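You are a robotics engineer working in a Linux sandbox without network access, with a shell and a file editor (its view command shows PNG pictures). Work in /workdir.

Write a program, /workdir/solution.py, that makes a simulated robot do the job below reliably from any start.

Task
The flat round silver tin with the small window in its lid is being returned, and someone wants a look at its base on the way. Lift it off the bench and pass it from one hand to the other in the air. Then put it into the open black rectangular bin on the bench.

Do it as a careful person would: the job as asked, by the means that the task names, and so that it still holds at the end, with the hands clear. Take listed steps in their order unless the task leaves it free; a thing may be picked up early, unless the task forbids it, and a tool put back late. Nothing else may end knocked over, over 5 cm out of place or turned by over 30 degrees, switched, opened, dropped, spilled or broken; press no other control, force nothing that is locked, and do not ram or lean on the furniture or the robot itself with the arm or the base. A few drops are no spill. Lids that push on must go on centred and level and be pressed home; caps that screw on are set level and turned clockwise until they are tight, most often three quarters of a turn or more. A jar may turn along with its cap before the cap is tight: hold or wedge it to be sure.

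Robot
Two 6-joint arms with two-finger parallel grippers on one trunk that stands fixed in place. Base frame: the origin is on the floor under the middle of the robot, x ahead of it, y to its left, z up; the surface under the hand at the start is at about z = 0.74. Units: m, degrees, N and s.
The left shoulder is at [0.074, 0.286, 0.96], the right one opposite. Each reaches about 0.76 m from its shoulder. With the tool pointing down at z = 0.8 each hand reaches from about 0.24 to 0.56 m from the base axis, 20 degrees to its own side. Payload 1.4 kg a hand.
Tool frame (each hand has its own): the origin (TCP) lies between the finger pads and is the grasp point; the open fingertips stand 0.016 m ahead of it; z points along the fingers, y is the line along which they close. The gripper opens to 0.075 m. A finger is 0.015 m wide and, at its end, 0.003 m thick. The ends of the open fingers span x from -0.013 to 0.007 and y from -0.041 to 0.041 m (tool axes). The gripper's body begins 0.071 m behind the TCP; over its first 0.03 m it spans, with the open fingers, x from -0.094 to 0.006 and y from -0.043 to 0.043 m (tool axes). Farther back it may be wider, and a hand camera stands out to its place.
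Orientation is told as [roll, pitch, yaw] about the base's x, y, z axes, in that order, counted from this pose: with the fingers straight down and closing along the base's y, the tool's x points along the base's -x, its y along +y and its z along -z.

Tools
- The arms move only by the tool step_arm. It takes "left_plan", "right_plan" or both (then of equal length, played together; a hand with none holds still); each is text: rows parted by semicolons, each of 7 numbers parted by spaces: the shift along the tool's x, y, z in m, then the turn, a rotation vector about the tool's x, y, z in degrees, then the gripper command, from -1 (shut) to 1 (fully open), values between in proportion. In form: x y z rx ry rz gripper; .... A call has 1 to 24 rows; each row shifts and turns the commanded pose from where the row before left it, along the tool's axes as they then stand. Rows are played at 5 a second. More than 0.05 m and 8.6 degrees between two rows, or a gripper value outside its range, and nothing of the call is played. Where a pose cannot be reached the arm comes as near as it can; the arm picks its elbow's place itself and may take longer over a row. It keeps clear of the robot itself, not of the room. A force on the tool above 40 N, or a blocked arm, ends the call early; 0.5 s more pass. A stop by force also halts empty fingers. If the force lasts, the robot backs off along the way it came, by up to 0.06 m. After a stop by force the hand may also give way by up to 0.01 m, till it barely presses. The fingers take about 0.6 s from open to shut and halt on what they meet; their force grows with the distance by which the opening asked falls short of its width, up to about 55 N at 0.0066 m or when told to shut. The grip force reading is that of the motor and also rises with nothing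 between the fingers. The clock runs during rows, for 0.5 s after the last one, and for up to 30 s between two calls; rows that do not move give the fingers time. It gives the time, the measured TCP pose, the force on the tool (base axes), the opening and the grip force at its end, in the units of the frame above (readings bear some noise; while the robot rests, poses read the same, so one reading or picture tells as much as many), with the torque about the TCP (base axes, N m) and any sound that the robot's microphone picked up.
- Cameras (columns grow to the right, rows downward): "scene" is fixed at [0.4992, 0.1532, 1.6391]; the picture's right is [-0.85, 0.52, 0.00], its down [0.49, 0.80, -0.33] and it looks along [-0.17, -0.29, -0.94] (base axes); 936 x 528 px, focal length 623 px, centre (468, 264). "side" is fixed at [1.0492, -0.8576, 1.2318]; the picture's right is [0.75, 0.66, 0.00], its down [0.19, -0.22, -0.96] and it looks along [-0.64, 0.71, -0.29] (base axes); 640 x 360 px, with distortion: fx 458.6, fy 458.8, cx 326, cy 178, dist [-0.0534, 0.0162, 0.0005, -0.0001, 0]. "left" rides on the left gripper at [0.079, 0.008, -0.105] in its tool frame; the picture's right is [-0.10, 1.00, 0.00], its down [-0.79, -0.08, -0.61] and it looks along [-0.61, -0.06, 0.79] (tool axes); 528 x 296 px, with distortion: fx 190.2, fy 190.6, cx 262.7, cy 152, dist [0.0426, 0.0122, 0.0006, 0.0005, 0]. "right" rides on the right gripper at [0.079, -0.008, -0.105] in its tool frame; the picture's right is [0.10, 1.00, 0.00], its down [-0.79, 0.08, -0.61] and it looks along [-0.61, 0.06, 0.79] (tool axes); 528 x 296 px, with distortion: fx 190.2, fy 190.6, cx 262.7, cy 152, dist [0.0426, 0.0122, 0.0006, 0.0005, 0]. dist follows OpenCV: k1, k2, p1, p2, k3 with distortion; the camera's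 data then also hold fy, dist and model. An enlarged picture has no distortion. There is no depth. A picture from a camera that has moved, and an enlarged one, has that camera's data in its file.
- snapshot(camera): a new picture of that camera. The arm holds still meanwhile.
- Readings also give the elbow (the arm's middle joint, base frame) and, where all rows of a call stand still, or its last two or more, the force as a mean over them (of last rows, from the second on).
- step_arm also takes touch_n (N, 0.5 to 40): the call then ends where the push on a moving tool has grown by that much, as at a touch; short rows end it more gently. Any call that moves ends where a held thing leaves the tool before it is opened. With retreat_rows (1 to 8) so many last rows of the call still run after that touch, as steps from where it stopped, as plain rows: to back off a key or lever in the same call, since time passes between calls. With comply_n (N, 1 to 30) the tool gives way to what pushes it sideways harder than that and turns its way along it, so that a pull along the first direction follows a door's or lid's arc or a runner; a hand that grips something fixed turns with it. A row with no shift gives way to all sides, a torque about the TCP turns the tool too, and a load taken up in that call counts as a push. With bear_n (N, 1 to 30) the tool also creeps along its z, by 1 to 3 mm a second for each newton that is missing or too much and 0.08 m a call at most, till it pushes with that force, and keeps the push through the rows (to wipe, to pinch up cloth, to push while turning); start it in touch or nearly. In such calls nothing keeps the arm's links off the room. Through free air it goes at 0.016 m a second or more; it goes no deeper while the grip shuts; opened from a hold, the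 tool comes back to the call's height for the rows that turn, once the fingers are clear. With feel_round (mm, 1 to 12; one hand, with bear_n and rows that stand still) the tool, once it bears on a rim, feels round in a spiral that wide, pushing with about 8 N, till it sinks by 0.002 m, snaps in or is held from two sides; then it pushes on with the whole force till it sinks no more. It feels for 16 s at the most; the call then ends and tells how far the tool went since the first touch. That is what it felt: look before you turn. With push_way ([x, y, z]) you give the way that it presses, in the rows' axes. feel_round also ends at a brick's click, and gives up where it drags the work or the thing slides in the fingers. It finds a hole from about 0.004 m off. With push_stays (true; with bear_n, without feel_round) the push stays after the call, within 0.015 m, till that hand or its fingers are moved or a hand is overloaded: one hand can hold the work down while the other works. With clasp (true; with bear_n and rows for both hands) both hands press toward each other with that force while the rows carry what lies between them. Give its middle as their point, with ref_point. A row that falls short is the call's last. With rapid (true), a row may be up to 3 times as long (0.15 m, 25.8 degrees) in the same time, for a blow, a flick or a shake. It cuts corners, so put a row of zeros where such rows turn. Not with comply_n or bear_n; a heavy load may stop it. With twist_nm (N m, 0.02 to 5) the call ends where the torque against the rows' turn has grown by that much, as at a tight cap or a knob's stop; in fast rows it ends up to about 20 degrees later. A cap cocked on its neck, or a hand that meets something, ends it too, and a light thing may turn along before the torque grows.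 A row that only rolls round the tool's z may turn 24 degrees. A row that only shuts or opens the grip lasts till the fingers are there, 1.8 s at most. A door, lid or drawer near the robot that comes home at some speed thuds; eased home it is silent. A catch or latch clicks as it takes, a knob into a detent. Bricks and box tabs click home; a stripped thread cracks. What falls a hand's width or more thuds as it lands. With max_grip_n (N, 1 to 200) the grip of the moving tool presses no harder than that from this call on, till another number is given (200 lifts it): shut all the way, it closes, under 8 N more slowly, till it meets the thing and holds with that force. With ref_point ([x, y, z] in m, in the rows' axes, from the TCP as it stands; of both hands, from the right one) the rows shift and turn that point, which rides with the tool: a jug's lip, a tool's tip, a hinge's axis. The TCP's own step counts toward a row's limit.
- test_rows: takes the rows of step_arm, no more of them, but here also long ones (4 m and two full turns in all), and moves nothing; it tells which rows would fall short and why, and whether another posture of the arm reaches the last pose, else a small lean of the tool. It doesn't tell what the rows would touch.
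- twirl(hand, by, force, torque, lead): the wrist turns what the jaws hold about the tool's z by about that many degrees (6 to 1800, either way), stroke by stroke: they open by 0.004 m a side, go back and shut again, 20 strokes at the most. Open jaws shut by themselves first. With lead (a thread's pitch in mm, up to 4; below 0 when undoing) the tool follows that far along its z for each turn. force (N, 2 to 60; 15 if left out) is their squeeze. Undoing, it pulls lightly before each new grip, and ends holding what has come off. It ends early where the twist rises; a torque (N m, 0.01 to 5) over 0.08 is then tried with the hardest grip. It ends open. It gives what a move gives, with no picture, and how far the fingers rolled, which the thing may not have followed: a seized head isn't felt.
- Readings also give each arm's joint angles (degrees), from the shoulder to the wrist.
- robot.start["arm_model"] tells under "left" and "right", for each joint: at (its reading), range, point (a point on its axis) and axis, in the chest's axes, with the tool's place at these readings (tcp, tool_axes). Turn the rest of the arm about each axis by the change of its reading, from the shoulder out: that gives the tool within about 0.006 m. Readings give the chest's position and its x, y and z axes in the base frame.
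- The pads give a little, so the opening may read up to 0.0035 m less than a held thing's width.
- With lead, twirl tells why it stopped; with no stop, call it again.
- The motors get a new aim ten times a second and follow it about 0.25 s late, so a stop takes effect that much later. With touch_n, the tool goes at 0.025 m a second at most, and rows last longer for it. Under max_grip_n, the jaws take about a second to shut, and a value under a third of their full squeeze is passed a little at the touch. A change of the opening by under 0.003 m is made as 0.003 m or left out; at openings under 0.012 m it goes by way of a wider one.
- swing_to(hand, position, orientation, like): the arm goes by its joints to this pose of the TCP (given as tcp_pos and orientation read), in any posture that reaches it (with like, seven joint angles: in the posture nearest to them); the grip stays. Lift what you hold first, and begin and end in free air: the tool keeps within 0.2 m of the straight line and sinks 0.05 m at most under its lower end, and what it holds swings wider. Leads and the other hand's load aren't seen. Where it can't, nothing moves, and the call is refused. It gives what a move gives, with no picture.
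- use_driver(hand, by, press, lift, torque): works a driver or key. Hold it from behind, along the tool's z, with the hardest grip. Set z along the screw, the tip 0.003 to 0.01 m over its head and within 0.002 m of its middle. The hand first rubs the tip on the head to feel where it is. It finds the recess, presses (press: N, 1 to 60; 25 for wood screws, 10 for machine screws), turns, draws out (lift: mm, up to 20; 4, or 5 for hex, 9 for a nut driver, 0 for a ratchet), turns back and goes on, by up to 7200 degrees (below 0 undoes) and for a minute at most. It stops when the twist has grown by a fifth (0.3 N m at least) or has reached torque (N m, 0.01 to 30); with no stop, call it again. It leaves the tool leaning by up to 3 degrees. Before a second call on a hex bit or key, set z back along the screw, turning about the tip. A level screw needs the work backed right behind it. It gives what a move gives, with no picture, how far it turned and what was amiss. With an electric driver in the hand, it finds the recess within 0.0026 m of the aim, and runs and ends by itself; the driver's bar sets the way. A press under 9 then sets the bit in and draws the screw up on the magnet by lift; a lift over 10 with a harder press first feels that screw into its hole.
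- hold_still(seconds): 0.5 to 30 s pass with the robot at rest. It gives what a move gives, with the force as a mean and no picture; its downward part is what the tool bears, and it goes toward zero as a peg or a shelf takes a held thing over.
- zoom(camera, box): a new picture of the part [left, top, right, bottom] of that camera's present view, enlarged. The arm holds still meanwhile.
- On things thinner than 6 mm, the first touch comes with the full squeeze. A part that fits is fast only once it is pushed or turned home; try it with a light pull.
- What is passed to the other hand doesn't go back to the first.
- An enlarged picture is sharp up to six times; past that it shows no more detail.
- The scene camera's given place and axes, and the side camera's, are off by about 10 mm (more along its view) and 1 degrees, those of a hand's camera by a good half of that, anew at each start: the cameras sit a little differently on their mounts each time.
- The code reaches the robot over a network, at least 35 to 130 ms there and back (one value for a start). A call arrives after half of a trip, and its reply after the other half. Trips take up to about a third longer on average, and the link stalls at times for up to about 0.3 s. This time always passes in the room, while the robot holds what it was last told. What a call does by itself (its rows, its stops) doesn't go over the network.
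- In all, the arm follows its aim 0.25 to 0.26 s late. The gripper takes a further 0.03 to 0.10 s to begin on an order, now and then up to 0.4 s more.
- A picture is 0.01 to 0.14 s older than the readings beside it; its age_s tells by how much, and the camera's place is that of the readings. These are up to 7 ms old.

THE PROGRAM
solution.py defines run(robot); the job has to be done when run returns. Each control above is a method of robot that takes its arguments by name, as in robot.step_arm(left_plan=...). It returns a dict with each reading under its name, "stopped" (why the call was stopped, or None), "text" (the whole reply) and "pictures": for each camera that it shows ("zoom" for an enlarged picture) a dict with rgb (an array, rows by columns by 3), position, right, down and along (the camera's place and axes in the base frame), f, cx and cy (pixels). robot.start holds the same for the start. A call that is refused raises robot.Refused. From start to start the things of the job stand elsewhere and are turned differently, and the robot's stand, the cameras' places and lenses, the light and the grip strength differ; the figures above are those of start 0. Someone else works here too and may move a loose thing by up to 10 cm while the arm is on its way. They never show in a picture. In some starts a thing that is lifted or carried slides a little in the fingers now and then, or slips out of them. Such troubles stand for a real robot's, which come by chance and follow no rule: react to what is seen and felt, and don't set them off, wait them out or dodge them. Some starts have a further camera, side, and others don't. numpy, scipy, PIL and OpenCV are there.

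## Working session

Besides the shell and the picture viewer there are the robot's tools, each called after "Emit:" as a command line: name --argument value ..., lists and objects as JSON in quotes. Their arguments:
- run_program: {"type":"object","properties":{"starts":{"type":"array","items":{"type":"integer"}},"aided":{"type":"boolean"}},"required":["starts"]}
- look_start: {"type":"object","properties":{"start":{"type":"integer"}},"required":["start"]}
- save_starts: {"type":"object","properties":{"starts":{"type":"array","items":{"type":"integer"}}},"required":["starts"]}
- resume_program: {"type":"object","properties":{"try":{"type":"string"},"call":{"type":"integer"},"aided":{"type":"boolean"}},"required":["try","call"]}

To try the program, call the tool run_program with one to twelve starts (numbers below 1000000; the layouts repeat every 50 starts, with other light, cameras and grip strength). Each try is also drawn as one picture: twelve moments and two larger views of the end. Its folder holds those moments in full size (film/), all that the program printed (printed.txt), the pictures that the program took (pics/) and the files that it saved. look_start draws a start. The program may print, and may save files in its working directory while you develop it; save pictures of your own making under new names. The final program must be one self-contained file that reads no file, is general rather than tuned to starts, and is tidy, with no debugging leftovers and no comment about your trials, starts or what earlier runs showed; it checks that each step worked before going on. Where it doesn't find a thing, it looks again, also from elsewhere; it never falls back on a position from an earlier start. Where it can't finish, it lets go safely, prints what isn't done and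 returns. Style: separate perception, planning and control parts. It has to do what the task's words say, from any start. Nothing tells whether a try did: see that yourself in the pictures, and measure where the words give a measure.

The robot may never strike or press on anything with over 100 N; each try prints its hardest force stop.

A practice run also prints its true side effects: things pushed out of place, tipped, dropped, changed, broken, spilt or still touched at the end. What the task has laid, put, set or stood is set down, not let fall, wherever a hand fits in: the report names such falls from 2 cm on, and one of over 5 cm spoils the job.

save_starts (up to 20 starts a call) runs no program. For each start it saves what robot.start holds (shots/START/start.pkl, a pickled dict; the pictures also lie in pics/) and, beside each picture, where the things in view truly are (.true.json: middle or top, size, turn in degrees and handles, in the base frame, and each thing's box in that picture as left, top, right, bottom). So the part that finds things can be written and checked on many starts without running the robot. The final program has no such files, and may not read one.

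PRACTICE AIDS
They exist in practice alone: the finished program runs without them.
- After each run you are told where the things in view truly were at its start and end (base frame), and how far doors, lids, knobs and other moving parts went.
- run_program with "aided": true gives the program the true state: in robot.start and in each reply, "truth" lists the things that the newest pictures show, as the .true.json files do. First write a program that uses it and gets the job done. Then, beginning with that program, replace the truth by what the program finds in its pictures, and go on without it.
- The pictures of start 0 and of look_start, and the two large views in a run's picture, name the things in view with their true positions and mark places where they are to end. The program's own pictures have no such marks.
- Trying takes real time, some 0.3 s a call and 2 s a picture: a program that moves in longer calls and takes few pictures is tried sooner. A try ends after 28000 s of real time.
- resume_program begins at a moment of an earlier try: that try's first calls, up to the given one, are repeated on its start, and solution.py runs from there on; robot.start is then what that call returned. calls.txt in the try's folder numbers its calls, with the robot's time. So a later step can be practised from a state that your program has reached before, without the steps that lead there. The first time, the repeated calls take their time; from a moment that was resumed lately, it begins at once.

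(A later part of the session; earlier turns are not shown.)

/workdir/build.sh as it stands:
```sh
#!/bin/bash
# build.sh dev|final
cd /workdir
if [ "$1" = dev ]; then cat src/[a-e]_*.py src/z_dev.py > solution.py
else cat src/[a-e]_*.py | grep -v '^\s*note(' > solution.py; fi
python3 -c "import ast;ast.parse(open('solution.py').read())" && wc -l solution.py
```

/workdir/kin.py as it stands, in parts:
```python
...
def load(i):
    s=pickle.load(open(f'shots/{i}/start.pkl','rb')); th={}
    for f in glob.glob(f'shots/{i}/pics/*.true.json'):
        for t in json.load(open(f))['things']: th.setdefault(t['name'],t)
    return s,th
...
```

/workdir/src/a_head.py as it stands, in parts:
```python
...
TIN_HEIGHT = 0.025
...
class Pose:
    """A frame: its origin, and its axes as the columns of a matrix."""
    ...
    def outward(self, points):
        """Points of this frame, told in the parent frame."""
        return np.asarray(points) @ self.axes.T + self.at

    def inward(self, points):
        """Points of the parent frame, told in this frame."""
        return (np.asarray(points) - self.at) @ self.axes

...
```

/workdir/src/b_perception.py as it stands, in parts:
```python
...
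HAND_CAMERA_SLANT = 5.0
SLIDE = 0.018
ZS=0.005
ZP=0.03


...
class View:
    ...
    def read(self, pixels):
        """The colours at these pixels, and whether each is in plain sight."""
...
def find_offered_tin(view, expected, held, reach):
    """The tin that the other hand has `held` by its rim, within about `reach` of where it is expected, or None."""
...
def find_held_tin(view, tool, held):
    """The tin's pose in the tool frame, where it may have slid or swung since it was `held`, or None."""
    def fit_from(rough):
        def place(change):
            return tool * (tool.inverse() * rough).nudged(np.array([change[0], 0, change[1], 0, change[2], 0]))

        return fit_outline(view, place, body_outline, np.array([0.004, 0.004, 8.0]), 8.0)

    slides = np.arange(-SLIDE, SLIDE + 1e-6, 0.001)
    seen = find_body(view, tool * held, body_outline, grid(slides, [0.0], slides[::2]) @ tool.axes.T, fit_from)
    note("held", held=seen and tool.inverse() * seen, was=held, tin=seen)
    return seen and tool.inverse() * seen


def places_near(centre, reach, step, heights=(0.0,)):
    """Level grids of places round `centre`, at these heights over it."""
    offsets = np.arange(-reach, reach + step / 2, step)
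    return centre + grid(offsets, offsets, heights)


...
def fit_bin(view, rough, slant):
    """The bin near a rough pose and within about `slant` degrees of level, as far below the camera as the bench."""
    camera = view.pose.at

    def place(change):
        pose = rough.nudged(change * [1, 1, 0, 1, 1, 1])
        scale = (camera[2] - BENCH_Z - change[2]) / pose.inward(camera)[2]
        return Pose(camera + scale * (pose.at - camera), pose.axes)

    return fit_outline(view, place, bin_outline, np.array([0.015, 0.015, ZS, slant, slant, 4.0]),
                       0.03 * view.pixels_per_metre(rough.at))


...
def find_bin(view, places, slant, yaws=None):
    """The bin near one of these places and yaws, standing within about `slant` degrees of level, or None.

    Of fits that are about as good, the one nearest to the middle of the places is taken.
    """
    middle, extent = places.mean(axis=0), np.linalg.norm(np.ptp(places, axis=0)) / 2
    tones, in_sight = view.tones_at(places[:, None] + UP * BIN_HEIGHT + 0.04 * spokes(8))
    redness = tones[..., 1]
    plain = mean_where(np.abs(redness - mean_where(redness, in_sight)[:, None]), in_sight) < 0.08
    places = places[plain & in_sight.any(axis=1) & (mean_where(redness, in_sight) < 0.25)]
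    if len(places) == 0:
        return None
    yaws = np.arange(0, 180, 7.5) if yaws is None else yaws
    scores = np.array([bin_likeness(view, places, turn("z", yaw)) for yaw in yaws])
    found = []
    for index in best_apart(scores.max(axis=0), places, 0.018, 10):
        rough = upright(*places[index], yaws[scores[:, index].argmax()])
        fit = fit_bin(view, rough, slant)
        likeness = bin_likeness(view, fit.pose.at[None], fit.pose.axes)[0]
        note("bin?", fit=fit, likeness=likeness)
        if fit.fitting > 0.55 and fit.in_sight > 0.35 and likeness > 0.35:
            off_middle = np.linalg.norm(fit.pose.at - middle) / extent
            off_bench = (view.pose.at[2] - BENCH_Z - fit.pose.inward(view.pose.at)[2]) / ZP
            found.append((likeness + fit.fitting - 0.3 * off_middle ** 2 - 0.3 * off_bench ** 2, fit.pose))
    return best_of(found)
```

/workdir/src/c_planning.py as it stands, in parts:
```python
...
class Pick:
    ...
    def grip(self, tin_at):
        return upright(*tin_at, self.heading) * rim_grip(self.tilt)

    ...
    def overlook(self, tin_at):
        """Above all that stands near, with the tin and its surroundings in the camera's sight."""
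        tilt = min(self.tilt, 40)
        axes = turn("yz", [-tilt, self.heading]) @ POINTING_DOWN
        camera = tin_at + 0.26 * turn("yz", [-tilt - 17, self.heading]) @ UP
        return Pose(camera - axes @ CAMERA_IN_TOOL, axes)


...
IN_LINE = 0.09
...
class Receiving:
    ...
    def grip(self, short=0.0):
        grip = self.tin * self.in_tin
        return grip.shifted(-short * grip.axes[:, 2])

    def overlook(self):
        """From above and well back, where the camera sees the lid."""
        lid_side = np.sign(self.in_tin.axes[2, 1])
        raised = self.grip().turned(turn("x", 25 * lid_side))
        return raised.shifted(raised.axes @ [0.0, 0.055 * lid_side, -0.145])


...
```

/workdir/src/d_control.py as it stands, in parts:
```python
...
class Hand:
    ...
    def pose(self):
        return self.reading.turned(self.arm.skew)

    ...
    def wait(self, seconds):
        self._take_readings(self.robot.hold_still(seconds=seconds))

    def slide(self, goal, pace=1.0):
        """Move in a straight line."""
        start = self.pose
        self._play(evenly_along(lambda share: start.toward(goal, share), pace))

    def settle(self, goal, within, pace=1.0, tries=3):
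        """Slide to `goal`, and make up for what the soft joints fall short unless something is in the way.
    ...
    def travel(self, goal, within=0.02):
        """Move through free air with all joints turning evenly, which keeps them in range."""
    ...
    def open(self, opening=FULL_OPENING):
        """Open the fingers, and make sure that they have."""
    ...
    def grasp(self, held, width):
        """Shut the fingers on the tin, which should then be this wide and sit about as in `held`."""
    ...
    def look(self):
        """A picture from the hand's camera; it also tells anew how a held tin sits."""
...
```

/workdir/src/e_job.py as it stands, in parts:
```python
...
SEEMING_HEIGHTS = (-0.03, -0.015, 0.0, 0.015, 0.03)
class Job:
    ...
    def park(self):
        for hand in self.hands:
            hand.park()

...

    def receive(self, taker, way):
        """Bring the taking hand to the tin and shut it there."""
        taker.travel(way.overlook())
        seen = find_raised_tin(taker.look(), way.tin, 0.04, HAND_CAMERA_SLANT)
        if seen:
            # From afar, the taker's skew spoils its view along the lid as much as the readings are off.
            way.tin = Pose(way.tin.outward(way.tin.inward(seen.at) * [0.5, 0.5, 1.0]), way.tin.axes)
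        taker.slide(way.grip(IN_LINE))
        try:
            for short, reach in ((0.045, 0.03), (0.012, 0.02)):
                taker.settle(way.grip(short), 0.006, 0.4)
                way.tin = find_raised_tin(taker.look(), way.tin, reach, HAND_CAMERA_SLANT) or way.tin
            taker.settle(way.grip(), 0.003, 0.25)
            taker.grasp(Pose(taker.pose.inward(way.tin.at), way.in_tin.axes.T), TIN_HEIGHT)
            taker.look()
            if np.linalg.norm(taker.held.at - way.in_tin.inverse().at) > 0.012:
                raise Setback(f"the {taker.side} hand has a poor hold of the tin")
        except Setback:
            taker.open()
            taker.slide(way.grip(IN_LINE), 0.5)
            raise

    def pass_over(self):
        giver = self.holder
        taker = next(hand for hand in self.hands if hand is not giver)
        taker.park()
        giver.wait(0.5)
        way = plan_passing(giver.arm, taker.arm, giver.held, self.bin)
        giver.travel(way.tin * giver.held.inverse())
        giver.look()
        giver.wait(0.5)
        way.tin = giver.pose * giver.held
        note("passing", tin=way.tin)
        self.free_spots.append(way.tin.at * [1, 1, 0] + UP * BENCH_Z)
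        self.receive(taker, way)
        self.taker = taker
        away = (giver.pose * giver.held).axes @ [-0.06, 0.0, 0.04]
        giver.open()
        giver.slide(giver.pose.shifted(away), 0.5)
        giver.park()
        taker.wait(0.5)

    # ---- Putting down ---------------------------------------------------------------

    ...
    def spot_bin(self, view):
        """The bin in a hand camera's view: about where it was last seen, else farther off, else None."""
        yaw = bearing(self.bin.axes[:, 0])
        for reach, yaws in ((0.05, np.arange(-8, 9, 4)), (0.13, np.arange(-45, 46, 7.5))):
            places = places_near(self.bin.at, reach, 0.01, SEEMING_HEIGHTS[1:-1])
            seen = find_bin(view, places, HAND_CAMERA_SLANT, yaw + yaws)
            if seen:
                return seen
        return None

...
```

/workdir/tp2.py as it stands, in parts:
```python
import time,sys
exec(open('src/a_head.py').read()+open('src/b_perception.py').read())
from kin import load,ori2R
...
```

View /workdir/viz/m.png

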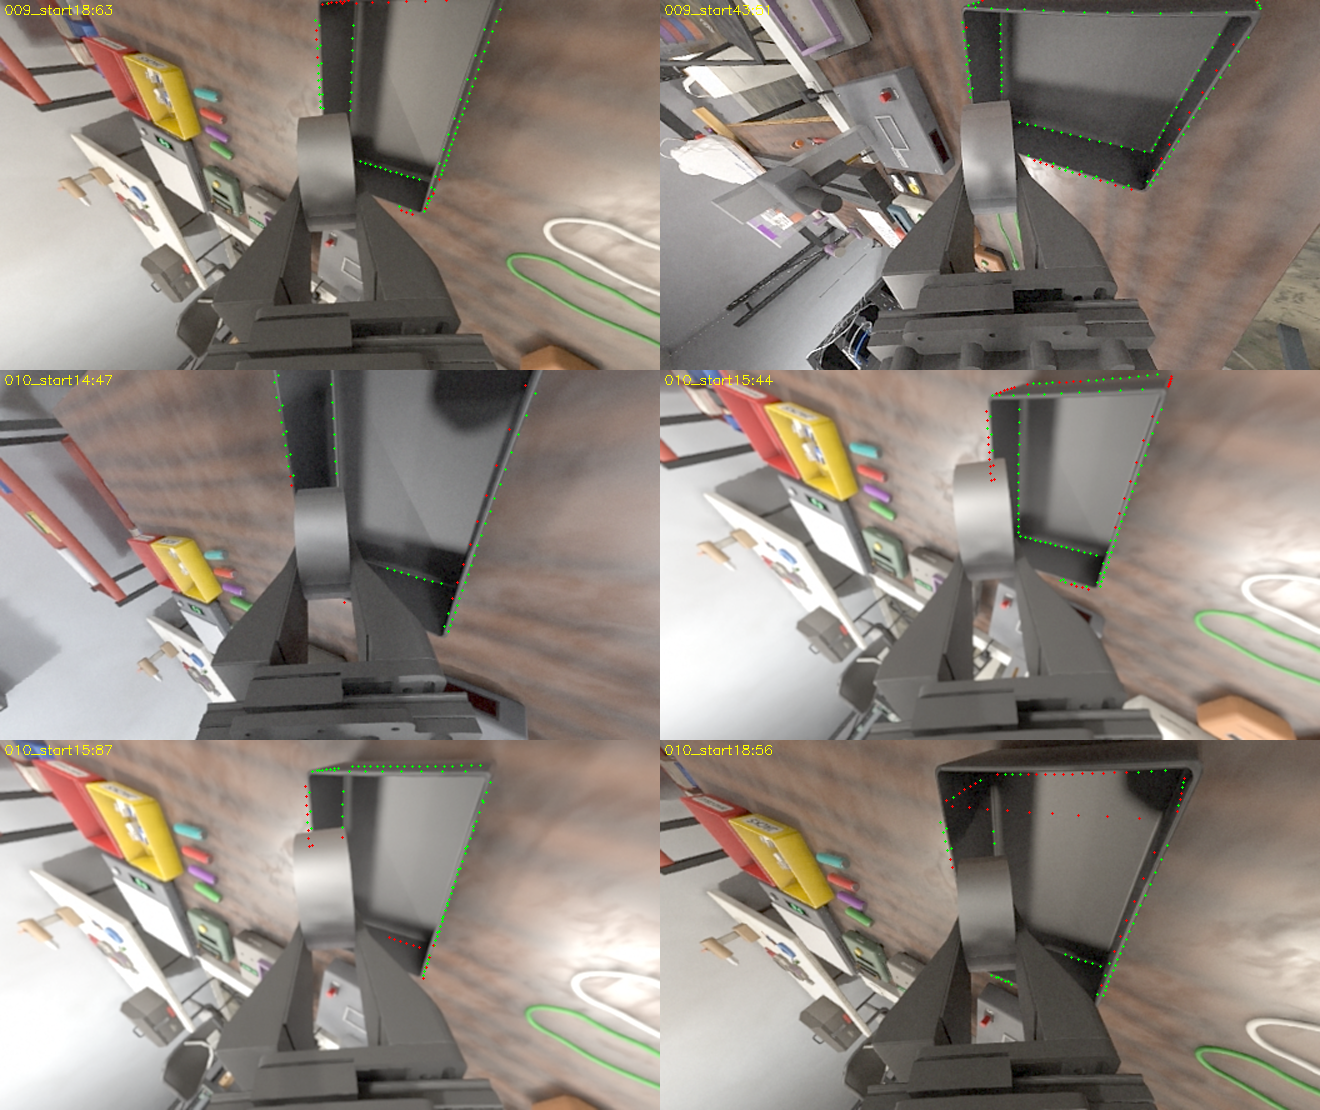

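```bash
cd /workdir && python3 - <<'E'
s=open('src/b_perception.py').read()
s=s.replace("SLIDE = 0.018\nZS=0.005\nZP=0.03\n","").replace("0.015, ZS,","0.015, 0.006,").replace("/ ZP","/ 0.03")
s=s.replace("np.arange(-SLIDE, SLIDE + 1e-6, 0.001)","np.linspace(-0.018, 0.018, 37)")
s=s.replace('''    Of fits that are about as good, the one nearest to the middle of the places is taken.''','''    Of fits that are about as good, the one nearest to the bench and to the middle of the places is taken.''')
open('src/b_perception.py','w').write(s)
s=open('src/e_job.py').read()
a=s.index("    def receive("); b=s.index("    def pass_over(")
s=s[:a]+'''    def receive(self, giver, taker, way):
        """Bring the taking hand to the tin, looking again on the way, and shut it there."""
        taker.travel(way.overlook())
        seen = find_offered_tin(taker.look(), way.tin, giver.held, 0.04)
        if seen:
            # From afar, the taker's skew spoils its view along the lid as much as the readings are off.
            way.tin = Pose(way.tin.outward(way.tin.inward(seen.at) * [0.5, 0.5, 1.0]), way.tin.axes)
        taker.slide(way.grip(IN_LINE))
        try:
            for short, reach, pace in ((0.045, 0.03, 0.4), (0.015, 0.02, 0.4), (0.003, 0.015, 0.25)):
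                taker.settle(way.grip(short), 0.006, pace)
                way.tin = find_offered_tin(taker.look(), way.tin, giver.held, reach) or way.tin
            taker.settle(way.grip(), 0.003, 0.25)
            taker.grasp(Pose(taker.pose.inward(way.tin.at), way.in_tin.axes.T), TIN_HEIGHT)
        except Setback:
            taker.open()
            taker.slide(way.grip(IN_LINE), 0.5)
            raise

'''+s[b:]
s=s.replace("self.receive(taker, way)","self.receive(giver, taker, way)")
s=s.replace("        giver.park()\n        taker.wait(0.5)\n","        giver.park()\n        taker.wait(0.5)\n        taker.look()\n")
s=s.replace('''            places = places_near(self.bin.at, reach, 0.01, SEEMING_HEIGHTS[1:-1])
            seen = find_bin(view, places, HAND_CAMERA_SLANT, yaw + yaws)
''','''            seen = find_bin(view, places_near(self.bin.at, reach, 0.01), HAND_CAMERA_SLANT, yaw + yaws)
''')
open('src/e_job.py','w').write(s)
E
./build.sh dev && cat tp4.py && (python3 tp4.py 0 25 > /tmp/a.txt & python3 tp4.py 25 50; wait; cat /tmp/a.txt) | tail -30
```

```text
1434 solution.py
import lib
from lib import *
np.set_printoptions(precision=0)
N=[]
lib.note=lambda w,**k: N.append((w,k))
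lo,hi=int(sys.argv[1]),int(sys.argv[2])
for i in range(lo,hi):
    s,th=load(i); c=np.array(th['desiccant tin']['centre']); b=np.array(th['returns bin']['centre'])*[1,1,0]+[0,0,0.74]; line='%2d'%i
    for cam in ('scene','side'):
        if cam not in s['pictures']: continue
        v=View(s['pictures'][cam],camera_pose(s['pictures'][cam]))
        places=bench_places(0.005,.0125)
        f=find_tin(v,places,1.0,True)
        e=np.linalg.norm((on_bench(v,f.at,.0125)-c)[:2]) if f else None
        if e is None or e>0.05: line+=' %s TIN %s'%(cam,e)
        pl=bench_places(0.01,0); N.clear(); g=find_bin(v,pl,1.0)
        e=np.linalg.norm((on_bench(v,g.at,0)-b)[:2]) if g else None
        if e is None or e>0.05: line+=' %s BIN %s'%(cam,e)
        elif cam=='scene':
            k=[k for _,k in N if k['fit'].pose is g][0]; dy=(bearing(g.axes[:,0])-th['returns bin']['yaw']+90)%180-90
            if k['fit'].fitting<0.8 or abs(dy)>3: line+=' weak bin %.2f/%.2f dyaw %.1f'%(k['fit'].fitting,k['likeness'],dy)
        far=places[np.linalg.norm(places-c,axis=1)>0.09]
        for w in (True,False):
            N.clear(); f=find_tin(v,far,1.0,w)
            if f: line+=' %s FALSE w%d %s %s'%(cam,w,f.at*1e3,['%.2f/%.2f'%(k['fit'].fitting,k['likeness']) for _,k in N if k['fit'].pose is f])
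        N.clear(); g=find_bin(v,pl[np.linalg.norm(pl-b,axis=1)>0.16],1.0)
        if g: line+=' %s FALSEBIN %s %s'%(cam,g.at*1e3,['%.2f/%.2f'%(k['fit'].fitting,k['likeness']) for _,k in N if k['fit'].pose is g])
    if len(line)>2: print(line,flush=True)
25 scene FALSEBIN [742. 111. 739.] ['0.55/0.36']
26 side FALSEBIN [606. 541. 729.] ['0.64/0.70']
32 weak bin 0.78/0.84 dyaw 0.6 scene FALSEBIN [749.  96. 755.] ['0.56/0.69']
35 weak bin 0.62/0.67 dyaw -0.3
37 scene FALSEBIN [ 752. -434.  740.] ['0.63/0.51']
38 scene FALSEBIN [ 794. -540.  732.] ['0.60/0.54'] side TIN None
40 side FALSE w0 [ 829. -360.  754.] ['0.88/0.53']
42 weak bin 0.77/0.95 dyaw -0.8
45 weak bin 0.74/0.92 dyaw -0.7
46 scene FALSEBIN [795.  21. 746.] ['0.62/0.71']
47 weak bin 0.71/0.75 dyaw 0.7 scene FALSEBIN [ 767. -545.  751.] ['0.61/0.57']
 4 weak bin 0.76/0.96 dyaw -0.3
 5 weak bin 0.72/0.64 dyaw 0.3
 6 side FALSEBIN [ 769. -387.  726.] ['0.75/0.51']
 9 weak bin 0.77/0.82 dyaw -0.3
11 side FALSEBIN [833.  97. 729.] ['0.62/0.70']
12 side BIN None
14 scene FALSEBIN [812.  68. 747.] ['0.61/0.43']
16 side BIN 0.52503543073324 side FALSEBIN [ 808. -500.  736.] ['0.58/0.40']
```

```bash
cd /workdir && python3 - <<'E'
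from lib import *
B=[];T=[]
for i in range(50):
    s,th=load(i); T.append(th['desiccant tin']['centre']); B.append(th['returns bin']['centre'])
print(np.min(T,0)*1e3,np.max(T,0)*1e3,np.min(B,0)*1e3,np.max(B,0)*1e3)
print(sorted((round(t[0]*1e3),round(t[1]*1e3),i) for i,t in enumerate(T)))
print(sorted((round(t[0]*1e3),round(t[1]*1e3),i) for i,t in enumerate(B)))
E
```

```text
[ 361. -308.  752.] [715.  17. 752.] [408. -37. 775.] [640. 212. 775.]
[(361, -252, 0), (365, -194, 32), (371, -143, 35), (409, -158, 40), (411, -166, 44), (412, -200, 2), (413, -73, 12), (422, -219, 19), (424, -207, 8), (438, -276, 16), (445, -190, 6), (447, -308, 4), (461, -253, 38), (488, -237, 1), (488, -129, 23), (493, -56, 27), (502, -69, 45), (515, -142, 49), (517, -238, 31), (519, -4, 25), (527, -117, 29), (527, -92, 22), (531, -217, 24), (548, -100, 26), (551, -213, 7), (551, -87, 47), (555, -129, 20), (563, -62, 17), (572, -59, 30), (575, -202, 34), (577, -155, 33), (585, -172, 42), (588, -224, 11), (590, -141, 36), (590, -130, 37), (593, -63, 13), (601, 17, 9), (605, -137, 48), (618, -155, 14), (626, -190, 41), (630, -157, 28), (644, -152, 15), (647, -185, 46), (668, -180, 43), (673, -221, 18), (678, -264, 3), (691, -159, 5), (709, -17, 39), (714, -109, 10), (715, -154, 21)]
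[(408, 157, 37), (411, 136, 47), (416, 194, 9), (418, 131, 35), (421, 120, 4), (430, 133, 38), (432, 212, 11), (435, 135, 1), (439, 91, 32), (446, 25, 2), (453, 71, 14), (454, 165, 30), (469, 102, 49), (471, 28, 6), (473, 106, 23), (476, 151, 27), (479, 27, 40), (479, 161, 7), (483, 28, 41), (485, 97, 33), (488, 66, 34), (489, 55, 44), (489, 84, 10), (503, 50, 43), (503, 114, 28), (517, 57, 42), (518, 11, 18), (520, 87, 29), (522, 104, 22), (523, 111, 8), (524, 102, 12), (525, 137, 17), (526, 124, 48), (528, 139, 21), (530, 35, 46), (536, 90, 13), (539, 89, 31), (542, 61, 0), (542, 115, 26), (543, 132, 20), (545, 188, 25), (550, 54, 24), (555, 98, 15), (559, -32, 16), (571, -37, 3), (582, 92, 19), (586, 139, 39), (601, 84, 5), (635, 110, 45), (640, 39, 36)]
```

Emit:
run_program --starts '[15,17,20,23,24,26,27,28,29,30]' --aided true

```text
start 15: the program ran to its end; ended at 76 s after 55 calls; force stops 0; side effects: none; picture: runs/011_start15/film.png
truly, at the start (base frame, m): desiccant tin middle [0.644, -0.152, 0.752], turned -54.0 degrees; returns bin middle [0.555, 0.098, 0.775], turned 101.0 degrees
truly, at the end (base frame, m): desiccant tin middle [0.51, 0.056, 0.756], turned 28.0 degrees; returns bin middle [0.555, 0.098, 0.775], turned 101.0 degrees; keystone jack middle [0.616, -0.37, 0.755], turned -98.0 degrees; keystone jack middle [0.617, -0.401, 0.755], turned -107.0 degrees; lithium cell middle [0.618, -0.27, 0.749], turned -83.0 degrees; white test lead middle [0.601, 0.424, 0.743]; keystone jack middle [0.621, -0.438, 0.755], turned -114.0 degrees; keystone jack middle [0.668, -0.372, 0.755], turned -108.0 degrees; lithium cell middle [0.662, -0.27, 0.749], turned -88.0 degrees; keystone jack middle [0.666, -0.405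, 0.755], turned -97.0 degrees; jacks bin middle [0.665, -0.41, 0.762], turned -90.0 degrees; keystone jack middle [0.67, -0.441, 0.755], turned -65.0 degrees; green test lead middle [0.671, 0.424, 0.743]; lithium cell middle [0.706, -0.27, 0.749], turned -93.0 degrees
truly, parts that move: cell tester test button slides from 0 (shut) to 3 (open) mm: -0 at the start, -0 to -0 on the way, -0 at the end; insert press power switch turns from -24 (shut) to 24 (open) degrees: -24 at the start, -24 to -24 on the way, -24 at the end; insert press handle slides from 0 (shut) to 62 (open) mm: -0 at the start, -0 to -0 on the way, -0 at the end
Done: the tin was passed from hand to hand and lies in the bin.

start 17: the program ran to its end; ended at 80 s after 59 calls; force stops 0; side effects: none; picture: runs/011_start17/film.png
truly, at the start (base frame, m): desiccant tin middle [0.563, -0.062, 0.752], turned 36.0 degrees; returns bin middle [0.525, 0.137, 0.775], turned -114.0 degrees; keystone jack middle [0.617, -0.451, 0.755], turned -107.0 degrees; keystone jack middle [0.621, -0.488, 0.755], turned -114.0 degrees
truly, at the end (base frame, m): desiccant tin middle [0.566, 0.109, 0.756], turned -177.0 degrees; returns bin middle [0.525, 0.137, 0.775], turned -114.0 degrees; white test lead middle [0.601, 0.374, 0.743]; lithium cell middle [0.618, -0.32, 0.749], turned -83.0 degrees; white lead second plug middle [0.582, 0.523, 0.746], turned 0.0 degrees; keystone jack middle [0.621, -0.488, 0.755], turned -114.0 degrees; lithium cell middle [0.662, -0.32, 0.749], turned -88.0 degrees; white lead first plug middle [0.622, 0.498, 0.746], turned 0.0 degrees; keystone jack middle [0.668, -0.422, 0.755], turned -108.0 degrees; green test lead middle [0.671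, 0.374, 0.743]; jacks bin middle [0.665, -0.46, 0.762], turned -90.0 degrees; lithium cell middle [0.706, -0.32, 0.749], turned -93.0 degrees; green lead second plug middle [0.652, 0.523, 0.746], turned 0.0 degrees
truly, parts that move: insert press power switch turns from -24 (shut) to 24 (open) degrees: -24 at the start, -24 to -24 on the way, -24 at the end; insert press handle slides from 0 (shut) to 62 (open) mm: -0 at the start, -0 to -0 on the way, -0 at the end; cell tester test button slides from 0 (shut) to 3 (open) mm: -0 at the start, -0 to -0 on the way, -0 at the end
Done: the tin was passed from hand to hand and lies in the bin.

start 20: the program ran to its end; ended at 111 s after 88 calls; force stops 0; side effects: none; picture: runs/011_start20/film.png
truly, at the start (base frame, m): desiccant tin middle [0.555, -0.129, 0.752], turned 161.0 degrees; returns bin middle [0.543, 0.132, 0.775], turned 142.0 degrees; lithium cell middle [0.618, -0.27, 0.749], turned -83.0 degrees
truly, at the end (base frame, m): desiccant tin middle [0.526, 0.083, 0.756], turned -110.0 degrees; returns bin middle [0.543, 0.132, 0.775], turned 142.0 degrees; keystone jack middle [0.616, -0.37, 0.755], turned -98.0 degrees; white test lead middle [0.601, 0.424, 0.743]; keystone jack middle [0.617, -0.401, 0.755], turned -107.0 degrees; lithium cell middle [0.618, -0.27, 0.749], turned -83.0 degrees; keystone jack middle [0.621, -0.438, 0.755], turned -114.0 degrees; keystone jack middle [0.668, -0.372, 0.755], turned -108.0 degrees; lithium cell middle [0.662, -0.27, 0.749], turned -88.0 degrees; keystone jack middle [0.666, -0.405, 0.755], turned -97.0 degrees; jacks bin middle [0.665, -0.41, 0.762], turned -90.0 degrees; white lead second plug middle [0.582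, 0.573, 0.746], turned 0.0 degrees; keystone jack middle [0.67, -0.441, 0.755], turned -65.0 degrees; green test lead middle [0.671, 0.424, 0.743]; white lead first plug middle [0.622, 0.548, 0.746], turned 0.0 degrees; lithium cell middle [0.706, -0.27, 0.749], turned -93.0 degrees
truly, parts that move: insert press power switch turns from -24 (shut) to 24 (open) degrees: -24 at the start, -24 to -24 on the way, -24 at the end; cell tester test button slides from 0 (shut) to 3 (open) mm: -0 at the start, -0 to -0 on the way, -0 at the end; insert press handle slides from 0 (shut) to 62 (open) mm: -0 at the start, -0 to -0 on the way, -0 at the end
Setback: the tin slipped out of the right hand.
Setback: the tin has moved.
Done: the tin was passed from hand to hand and lies in the bin.

start 23: the program ran to its end; ended at 77 s after 59 calls; force stops 0; side effects: none; picture: runs/011_start23/film.png
truly, at the start (base frame, m): desiccant tin middle [0.488, -0.129, 0.752], turned 143.0 degrees; returns bin middle [0.473, 0.106, 0.775], turned 5.0 degrees; lithium cell middle [0.518, -0.27, 0.749], turned -83.0 degrees; lithium cell middle [0.562, -0.27, 0.749], turned -88.0 degrees; keystone jack middle [0.516, -0.37, 0.755], turned -98.0 degrees; keystone jack middle [0.517, -0.401, 0.755], turned -107.0 degrees; lithium cell middle [0.606, -0.27, 0.749], turned -93.0 degrees; white test lead middle [0.501, 0.424, 0.743]; keystone jack middle [0.568, -0.372, 0.755], turned -108.0 degrees; insert press power switch middle [0.684, 0.072, 0.795], turned to -24.0 degrees (shut -24.0, open 24.0); keystone jack middle [0.521, -0.437, 0.755], turned -114.0 degrees; keystone jack middle [0.566, -0.405, 0.755], turned -97.0 degrees
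truly, at the end (base frame, m): desiccant tin middle [0.478, 0.055, 0.756], turned -119.0 degrees; returns bin middle [0.473, 0.106, 0.775], turned 5.0 degrees; keystone jack middle [0.516, -0.37, 0.755], turned -98.0 degrees; keystone jack middle [0.517, -0.401, 0.755], turned -107.0 degrees; white test lead middle [0.501, 0.424, 0.743]; lithium cell middle [0.518, -0.27, 0.749], turned -83.0 degrees; keystone jack middle [0.521, -0.437, 0.755], turned -114.0 degrees; keystone jack middle [0.568, -0.372, 0.755], turned -108.0 degrees; lithium cell middle [0.562, -0.27, 0.749], turned -88.0 degrees; keystone jack middle [0.566, -0.405, 0.755], turned -97.0 degrees; jacks bin middle [0.565, -0.41, 0.762], turned -90.0 degrees; green test lead middle [0.571, 0.424, 0.743]; keystone jack middle [0.57, -0.441, 0.755], turned -65.0 degrees; lithium cell middle [0.606, -0.27, 0.749], turned -93.0 degrees; white lead second plug middle [0.482, 0.573, 0.746], turned 0.0 degrees; white lead first plug middle [0.522, 0.548, 0.746], turned 0.0 degrees
truly, parts that move: insert press power switch turns from -24 (shut) to 24 (open) degrees: -24 at the start, -24 to -24 on the way, -24 at the end; cell tester test button slides from 0 (shut) to 3 (open) mm: -0 at the start, -0 to -0 on the way, -0 at the end; insert press handle slides from 0 (shut) to 62 (open) mm: -0 at the start, -0 to -0 on the way, -0 at the end
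Done: the tin was passed from hand to hand and lies in the bin.

start 24: the program ran to its end; ended at 78 s after 57 calls; force stops 0; side effects: none; picture: runs/011_start24/film.png
truly, at the start (base frame, m): desiccant tin middle [0.531, -0.217, 0.752], turned 141.0 degrees; returns bin middle [0.55, 0.054, 0.775], turned 175.0 degrees; keystone jack middle [0.567, -0.451, 0.755], turned -107.0 degrees; keystone jack middle [0.571, -0.487, 0.755], turned -114.0 degrees; keystone jack middle [0.566, -0.42, 0.755], turned -98.0 degrees; lithium cell middle [0.568, -0.32, 0.749], turned -83.0 degrees
truly, at the end (base frame, m): desiccant tin middle [0.532, -0.005, 0.756], turned -133.0 degrees; returns bin middle [0.55, 0.054, 0.775], turned 175.0 degrees; white test lead middle [0.551, 0.374, 0.743]; lithium cell middle [0.568, -0.32, 0.749], turned -83.0 degrees; keystone jack middle [0.566, -0.42, 0.755], turned -98.0 degrees; keystone jack middle [0.567, -0.451, 0.755], turned -107.0 degrees; lithium cell middle [0.612, -0.32, 0.749], turned -88.0 degrees; keystone jack middle [0.571, -0.487, 0.755], turned -114.0 degrees; keystone jack middle [0.618, -0.422, 0.755], turned -108.0 degrees; green test lead middle [0.621, 0.374, 0.743]; keystone jack middle [0.616, -0.455, 0.755], turned -97.0 degrees; jacks bin middle [0.615, -0.46, 0.762], turned -90.0 degrees; lithium cell middle [0.656, -0.32, 0.749], turned -93.0 degrees; keystone jack middle [0.62, -0.491, 0.755], turned -65.0 degrees; green lead first plug middle [0.642, 0.498, 0.746], turned 0.0 degrees; lithium cell middle [0.7, -0.32, 0.749], turned -98.0 degrees
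truly, parts that move: cell tester test button slides from 0 (shut) to 3 (open) mm: -0 at the start, -0 to -0 on the way, -0 at the end; insert press power switch turns from -24 (shut) to 24 (open) degrees: -24 at the start, -24 to -24 on the way, -24 at the end; insert press handle slides from 0 (shut) to 62 (open) mm: -0 at the start, -0 to -0 on the way, -0 at the end
Done: the tin was passed from hand to hand and lies in the bin.

start 26: the program ran to its end; ended at 117 s after 92 calls; force stops 0; side effects: none; picture: runs/011_start26/film.png
truly, at the start (base frame, m): desiccant tin middle [0.548, -0.1, 0.752], turned 10.0 degrees; returns bin middle [0.542, 0.115, 0.775], turned -89.0 degrees; lithium cell middle [0.618, -0.27, 0.749], turned -83.0 degrees
truly, at the end (base frame, m): desiccant tin middle [0.489, 0.093, 0.756], turned 96.0 degrees; returns bin middle [0.542, 0.115, 0.775], turned -89.0 degrees; keystone jack middle [0.616, -0.37, 0.755], turned -98.0 degrees; white test lead middle [0.601, 0.424, 0.743]; keystone jack middle [0.617, -0.401, 0.755], turned -107.0 degrees; lithium cell middle [0.618, -0.27, 0.749], turned -83.0 degrees; keystone jack middle [0.621, -0.438, 0.755], turned -114.0 degrees; keystone jack middle [0.668, -0.372, 0.755], turned -108.0 degrees; lithium cell middle [0.662, -0.27, 0.749], turned -88.0 degrees; keystone jack middle [0.666, -0.405, 0.755], turned -97.0 degrees; jacks bin middle [0.665, -0.41, 0.762], turned -90.0 degrees; white lead second plug middle [0.582, 0.573, 0.746], turned 0.0 degrees; keystone jack middle [0.67, -0.441, 0.755], turned -65.0 degrees; green test lead middle [0.671, 0.424, 0.743]; white lead first plug middle [0.622, 0.548, 0.746], turned 0.0 degrees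; lithium cell middle [0.706, -0.27, 0.749], turned -93.0 degrees
truly, parts that move: insert press power switch turns from -24 (shut) to 24 (open) degrees: -24 at the start, -24 to -24 on the way, -24 at the end; cell tester test button slides from 0 (shut) to 3 (open) mm: -0 at the start, -0 to -0 on the way, -0 at the end; insert press handle slides from 0 (shut) to 62 (open) mm: -0 at the start, -0 to -0 on the way, -0 at the end
Setback: the tin slipped out of the right hand.
Setback: the tin has moved.
Done: the tin was passed from hand to hand and lies in the bin.

start 27: the program ran to its end; ended at 88 s after 71 calls; force stops 0; side effects: none; picture: runs/011_start27/film.png
truly, at the start (base frame, m): desiccant tin middle [0.493, -0.056, 0.752], turned 141.0 degrees; returns bin middle [0.476, 0.151, 0.775], turned -80.0 degrees; keystone jack middle [0.567, -0.401, 0.755], turned -107.0 degrees; keystone jack middle [0.571, -0.437, 0.755], turned -114.0 degrees; keystone jack middle [0.566, -0.37, 0.755], turned -98.0 degrees; white test lead middle [0.551, 0.424, 0.743]; keystone jack middle [0.616, -0.404, 0.755], turned -97.0 degrees; jacks bin middle [0.615, -0.41, 0.762], turned -90.0 degrees; lithium cell middle [0.568, -0.27, 0.749], turned -83.0 degrees; keystone jack middle [0.62, -0.441, 0.755], turned -65.0 degrees; keystone jack middle [0.618, -0.372, 0.755], turned -108.0 degrees; dead cells bin middle [0.615, -0.555, 0.762], turned -90.0 degrees; green test lead middle [0.621, 0.424, 0.743]
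truly, at the end (base frame, m): desiccant tin middle [0.489, 0.146, 0.756], turned -159.0 degrees; returns bin middle [0.479, 0.155, 0.775], turned -80.0 degrees; keystone jack middle [0.566, -0.37, 0.755], turned -98.0 degrees; keystone jack middle [0.567, -0.401, 0.755], turned -107.0 degrees; white test lead middle [0.551, 0.424, 0.743]; lithium cell middle [0.568, -0.27, 0.749], turned -83.0 degrees; keystone jack middle [0.571, -0.437, 0.755], turned -114.0 degrees; keystone jack middle [0.618, -0.372, 0.755], turned -108.0 degrees; lithium cell middle [0.612, -0.27, 0.749], turned -88.0 degrees; keystone jack middle [0.616, -0.404, 0.755], turned -97.0 degrees; jacks bin middle [0.615, -0.41, 0.762], turned -90.0 degrees; keystone jack middle [0.62, -0.441, 0.755], turned -65.0 degrees; green test lead middle [0.621, 0.424, 0.743]; lithium cell middle [0.656, -0.27, 0.749], turned -93.0 degrees; dead cells bin middle [0.615, -0.555, 0.762], turned -90.0 degrees; lithium cell middle [0.7, -0.27, 0.749], turned -98.0 degrees
truly, parts that move: insert press power switch turns from -24 (shut) to 24 (open) degrees: -24 at the start, -24 to -24 on the way, -24 at the end; cell tester test button slides from 0 (shut) to 3 (open) mm: -0 at the start, -0 to -0 on the way, -0 at the end; insert press handle slides from 0 (shut) to 62 (open) mm: -0 at the start, -0 to -0 on the way, -0 at the end
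Done: the tin was passed from hand to hand and lies in the bin.

start 28: the program ran to its end; ended at 80 s after 53 calls; force stops 0; side effects: none; picture: runs/011_start28/film.png
truly, at the start (base frame, m): desiccant tin middle [0.63, -0.157, 0.752], turned -25.0 degrees; returns bin middle [0.503, 0.114, 0.775], turned -62.0 degrees; lithium cell middle [0.568, -0.32, 0.749], turned -83.0 degrees; lithium cell middle [0.612, -0.32, 0.749], turned -88.0 degrees
truly, at the end (base frame, m): desiccant tin middle [0.478, 0.087, 0.756], turned 36.0 degrees; returns bin middle [0.503, 0.114, 0.775], turned -62.0 degrees; white test lead middle [0.551, 0.374, 0.743]; lithium cell middle [0.568, -0.32, 0.749], turned -83.0 degrees; keystone jack middle [0.566, -0.42, 0.755], turned -98.0 degrees; keystone jack middle [0.567, -0.451, 0.755], turned -107.0 degrees; lithium cell middle [0.612, -0.32, 0.749], turned -88.0 degrees; keystone jack middle [0.571, -0.487, 0.755], turned -114.0 degrees; green test lead middle [0.621, 0.374, 0.743]; keystone jack middle [0.618, -0.422, 0.755], turned -108.0 degrees; keystone jack middle [0.616, -0.455, 0.755], turned -97.0 degrees; jacks bin middle [0.615, -0.46, 0.762], turned -90.0 degrees; lithium cell middle [0.656, -0.32, 0.749], turned -93.0 degrees; keystone jack middle [0.62, -0.491, 0.755], turned -65.0 degrees; lithium cell middle [0.7, -0.32, 0.749], turned -98.0 degrees
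truly, parts that move: insert press power switch turns from -24 (shut) to 24 (open) degrees: -24 at the start, -24 to -24 on the way, -24 at the end; cell tester test button slides from 0 (shut) to 3 (open) mm: -0 at the start, -0 to -0 on the way, -0 at the end; insert press handle slides from 0 (shut) to 62 (open) mm: -0 at the start, -0 to -0 on the way, -0 at the end
Done: the tin was passed from hand to hand and lies in the bin.

start 29: the program ran to its end; ended at 77 s after 58 calls; force stops 0; side effects: none; picture: runs/011_start29/film.png
truly, at the start (base frame, m): desiccant tin middle [0.527, -0.117, 0.752], turned 68.0 degrees; returns bin middle [0.52, 0.087, 0.775], turned -74.0 degrees; white test lead middle [0.601, 0.324, 0.743]
truly, at the end (base frame, m): desiccant tin middle [0.505, 0.059, 0.756], turned 140.0 degrees; returns bin middle [0.52, 0.087, 0.775], turned -74.0 degrees; white test lead middle [0.601, 0.324, 0.743]; lithium cell middle [0.618, -0.37, 0.749], turned -83.0 degrees; white lead second plug middle [0.582, 0.473, 0.746], turned 0.0 degrees; keystone jack middle [0.616, -0.47, 0.755], turned -98.0 degrees; white lead first plug middle [0.622, 0.448, 0.746], turned 0.0 degrees; keystone jack middle [0.617, -0.501, 0.755], turned -107.0 degrees; lithium cell middle [0.662, -0.37, 0.749], turned -88.0 degrees; green test lead middle [0.671, 0.324, 0.743]; green lead second plug middle [0.652, 0.473, 0.746], turned 0.0 degrees; keystone jack middle [0.621, -0.538, 0.755], turned -114.0 degrees; keystone jack middle [0.668, -0.472, 0.755], turned -108.0 degrees; keystone jack middle [0.666, -0.505, 0.755], turned -97.0 degrees; lithium cell middle [0.706, -0.37, 0.749], turned -93.0 degrees; jacks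 bin middle [0.665, -0.51, 0.762], turned -90.0 degrees
truly, parts that move: insert press power switch turns from -24 (shut) to 24 (open) degrees: -24 at the start, -24 to -24 on the way, -24 at the end; insert press handle slides from 0 (shut) to 62 (open) mm: -0 at the start, -0 to -0 on the way, -0 at the end
Done: the tin was passed from hand to hand and lies in the bin.

start 30: the program ran to its end; ended at 84 s after 58 calls; force stops 0; side effects: none; picture: runs/011_start30/film.png
truly, at the start (base frame, m): desiccant tin middle [0.572, -0.059, 0.752], turned -157.0 degrees; returns bin middle [0.454, 0.165, 0.775], turned 80.0 degrees; lithium cell middle [0.568, -0.32, 0.749], turned -83.0 degrees; white test lead middle [0.551, 0.374, 0.743]; lithium cell middle [0.612, -0.32, 0.749], turned -88.0 degrees
truly, at the end (base frame, m): desiccant tin middle [0.501, 0.133, 0.756], turned -25.0 degrees; returns bin middle [0.454, 0.165, 0.775], turned 80.0 degrees; white test lead middle [0.551, 0.374, 0.743]; lithium cell middle [0.568, -0.32, 0.749], turned -83.0 degrees; keystone jack middle [0.566, -0.42, 0.755], turned -98.0 degrees; keystone jack middle [0.567, -0.451, 0.755], turned -107.0 degrees; keystone jack middle [0.571, -0.487, 0.755], turned -114.0 degrees; lithium cell middle [0.612, -0.32, 0.749], turned -88.0 degrees; white lead second plug middle [0.532, 0.523, 0.746], turned 0.0 degrees; keystone jack middle [0.618, -0.422, 0.755], turned -108.0 degrees; white lead first plug middle [0.572, 0.498, 0.746], turned 0.0 degrees; green test lead middle [0.621, 0.374, 0.743]; jacks bin middle [0.615, -0.46, 0.762], turned -90.0 degrees; lithium cell middle [0.656, -0.32, 0.749], turned -93.0 degrees; keystone jack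 middle [0.62, -0.491, 0.755], turned -65.0 degrees; green lead second plug middle [0.602, 0.523, 0.746], turned 0.0 degrees
truly, parts that move: insert press power switch turns from -24 (shut) to 24 (open) degrees: -24 at the start, -24 to -24 on the way, -24 at the end; insert press handle slides from 0 (shut) to 62 (open) mm: -0 at the start, -0 to -0 on the way, -0 at the end; cell tester test button slides from 0 (shut) to 3 (open) mm: -0 at the start, -0 to -0 on the way, -0 at the end
Done: the tin was passed from hand to hand and lies in the bin.
```

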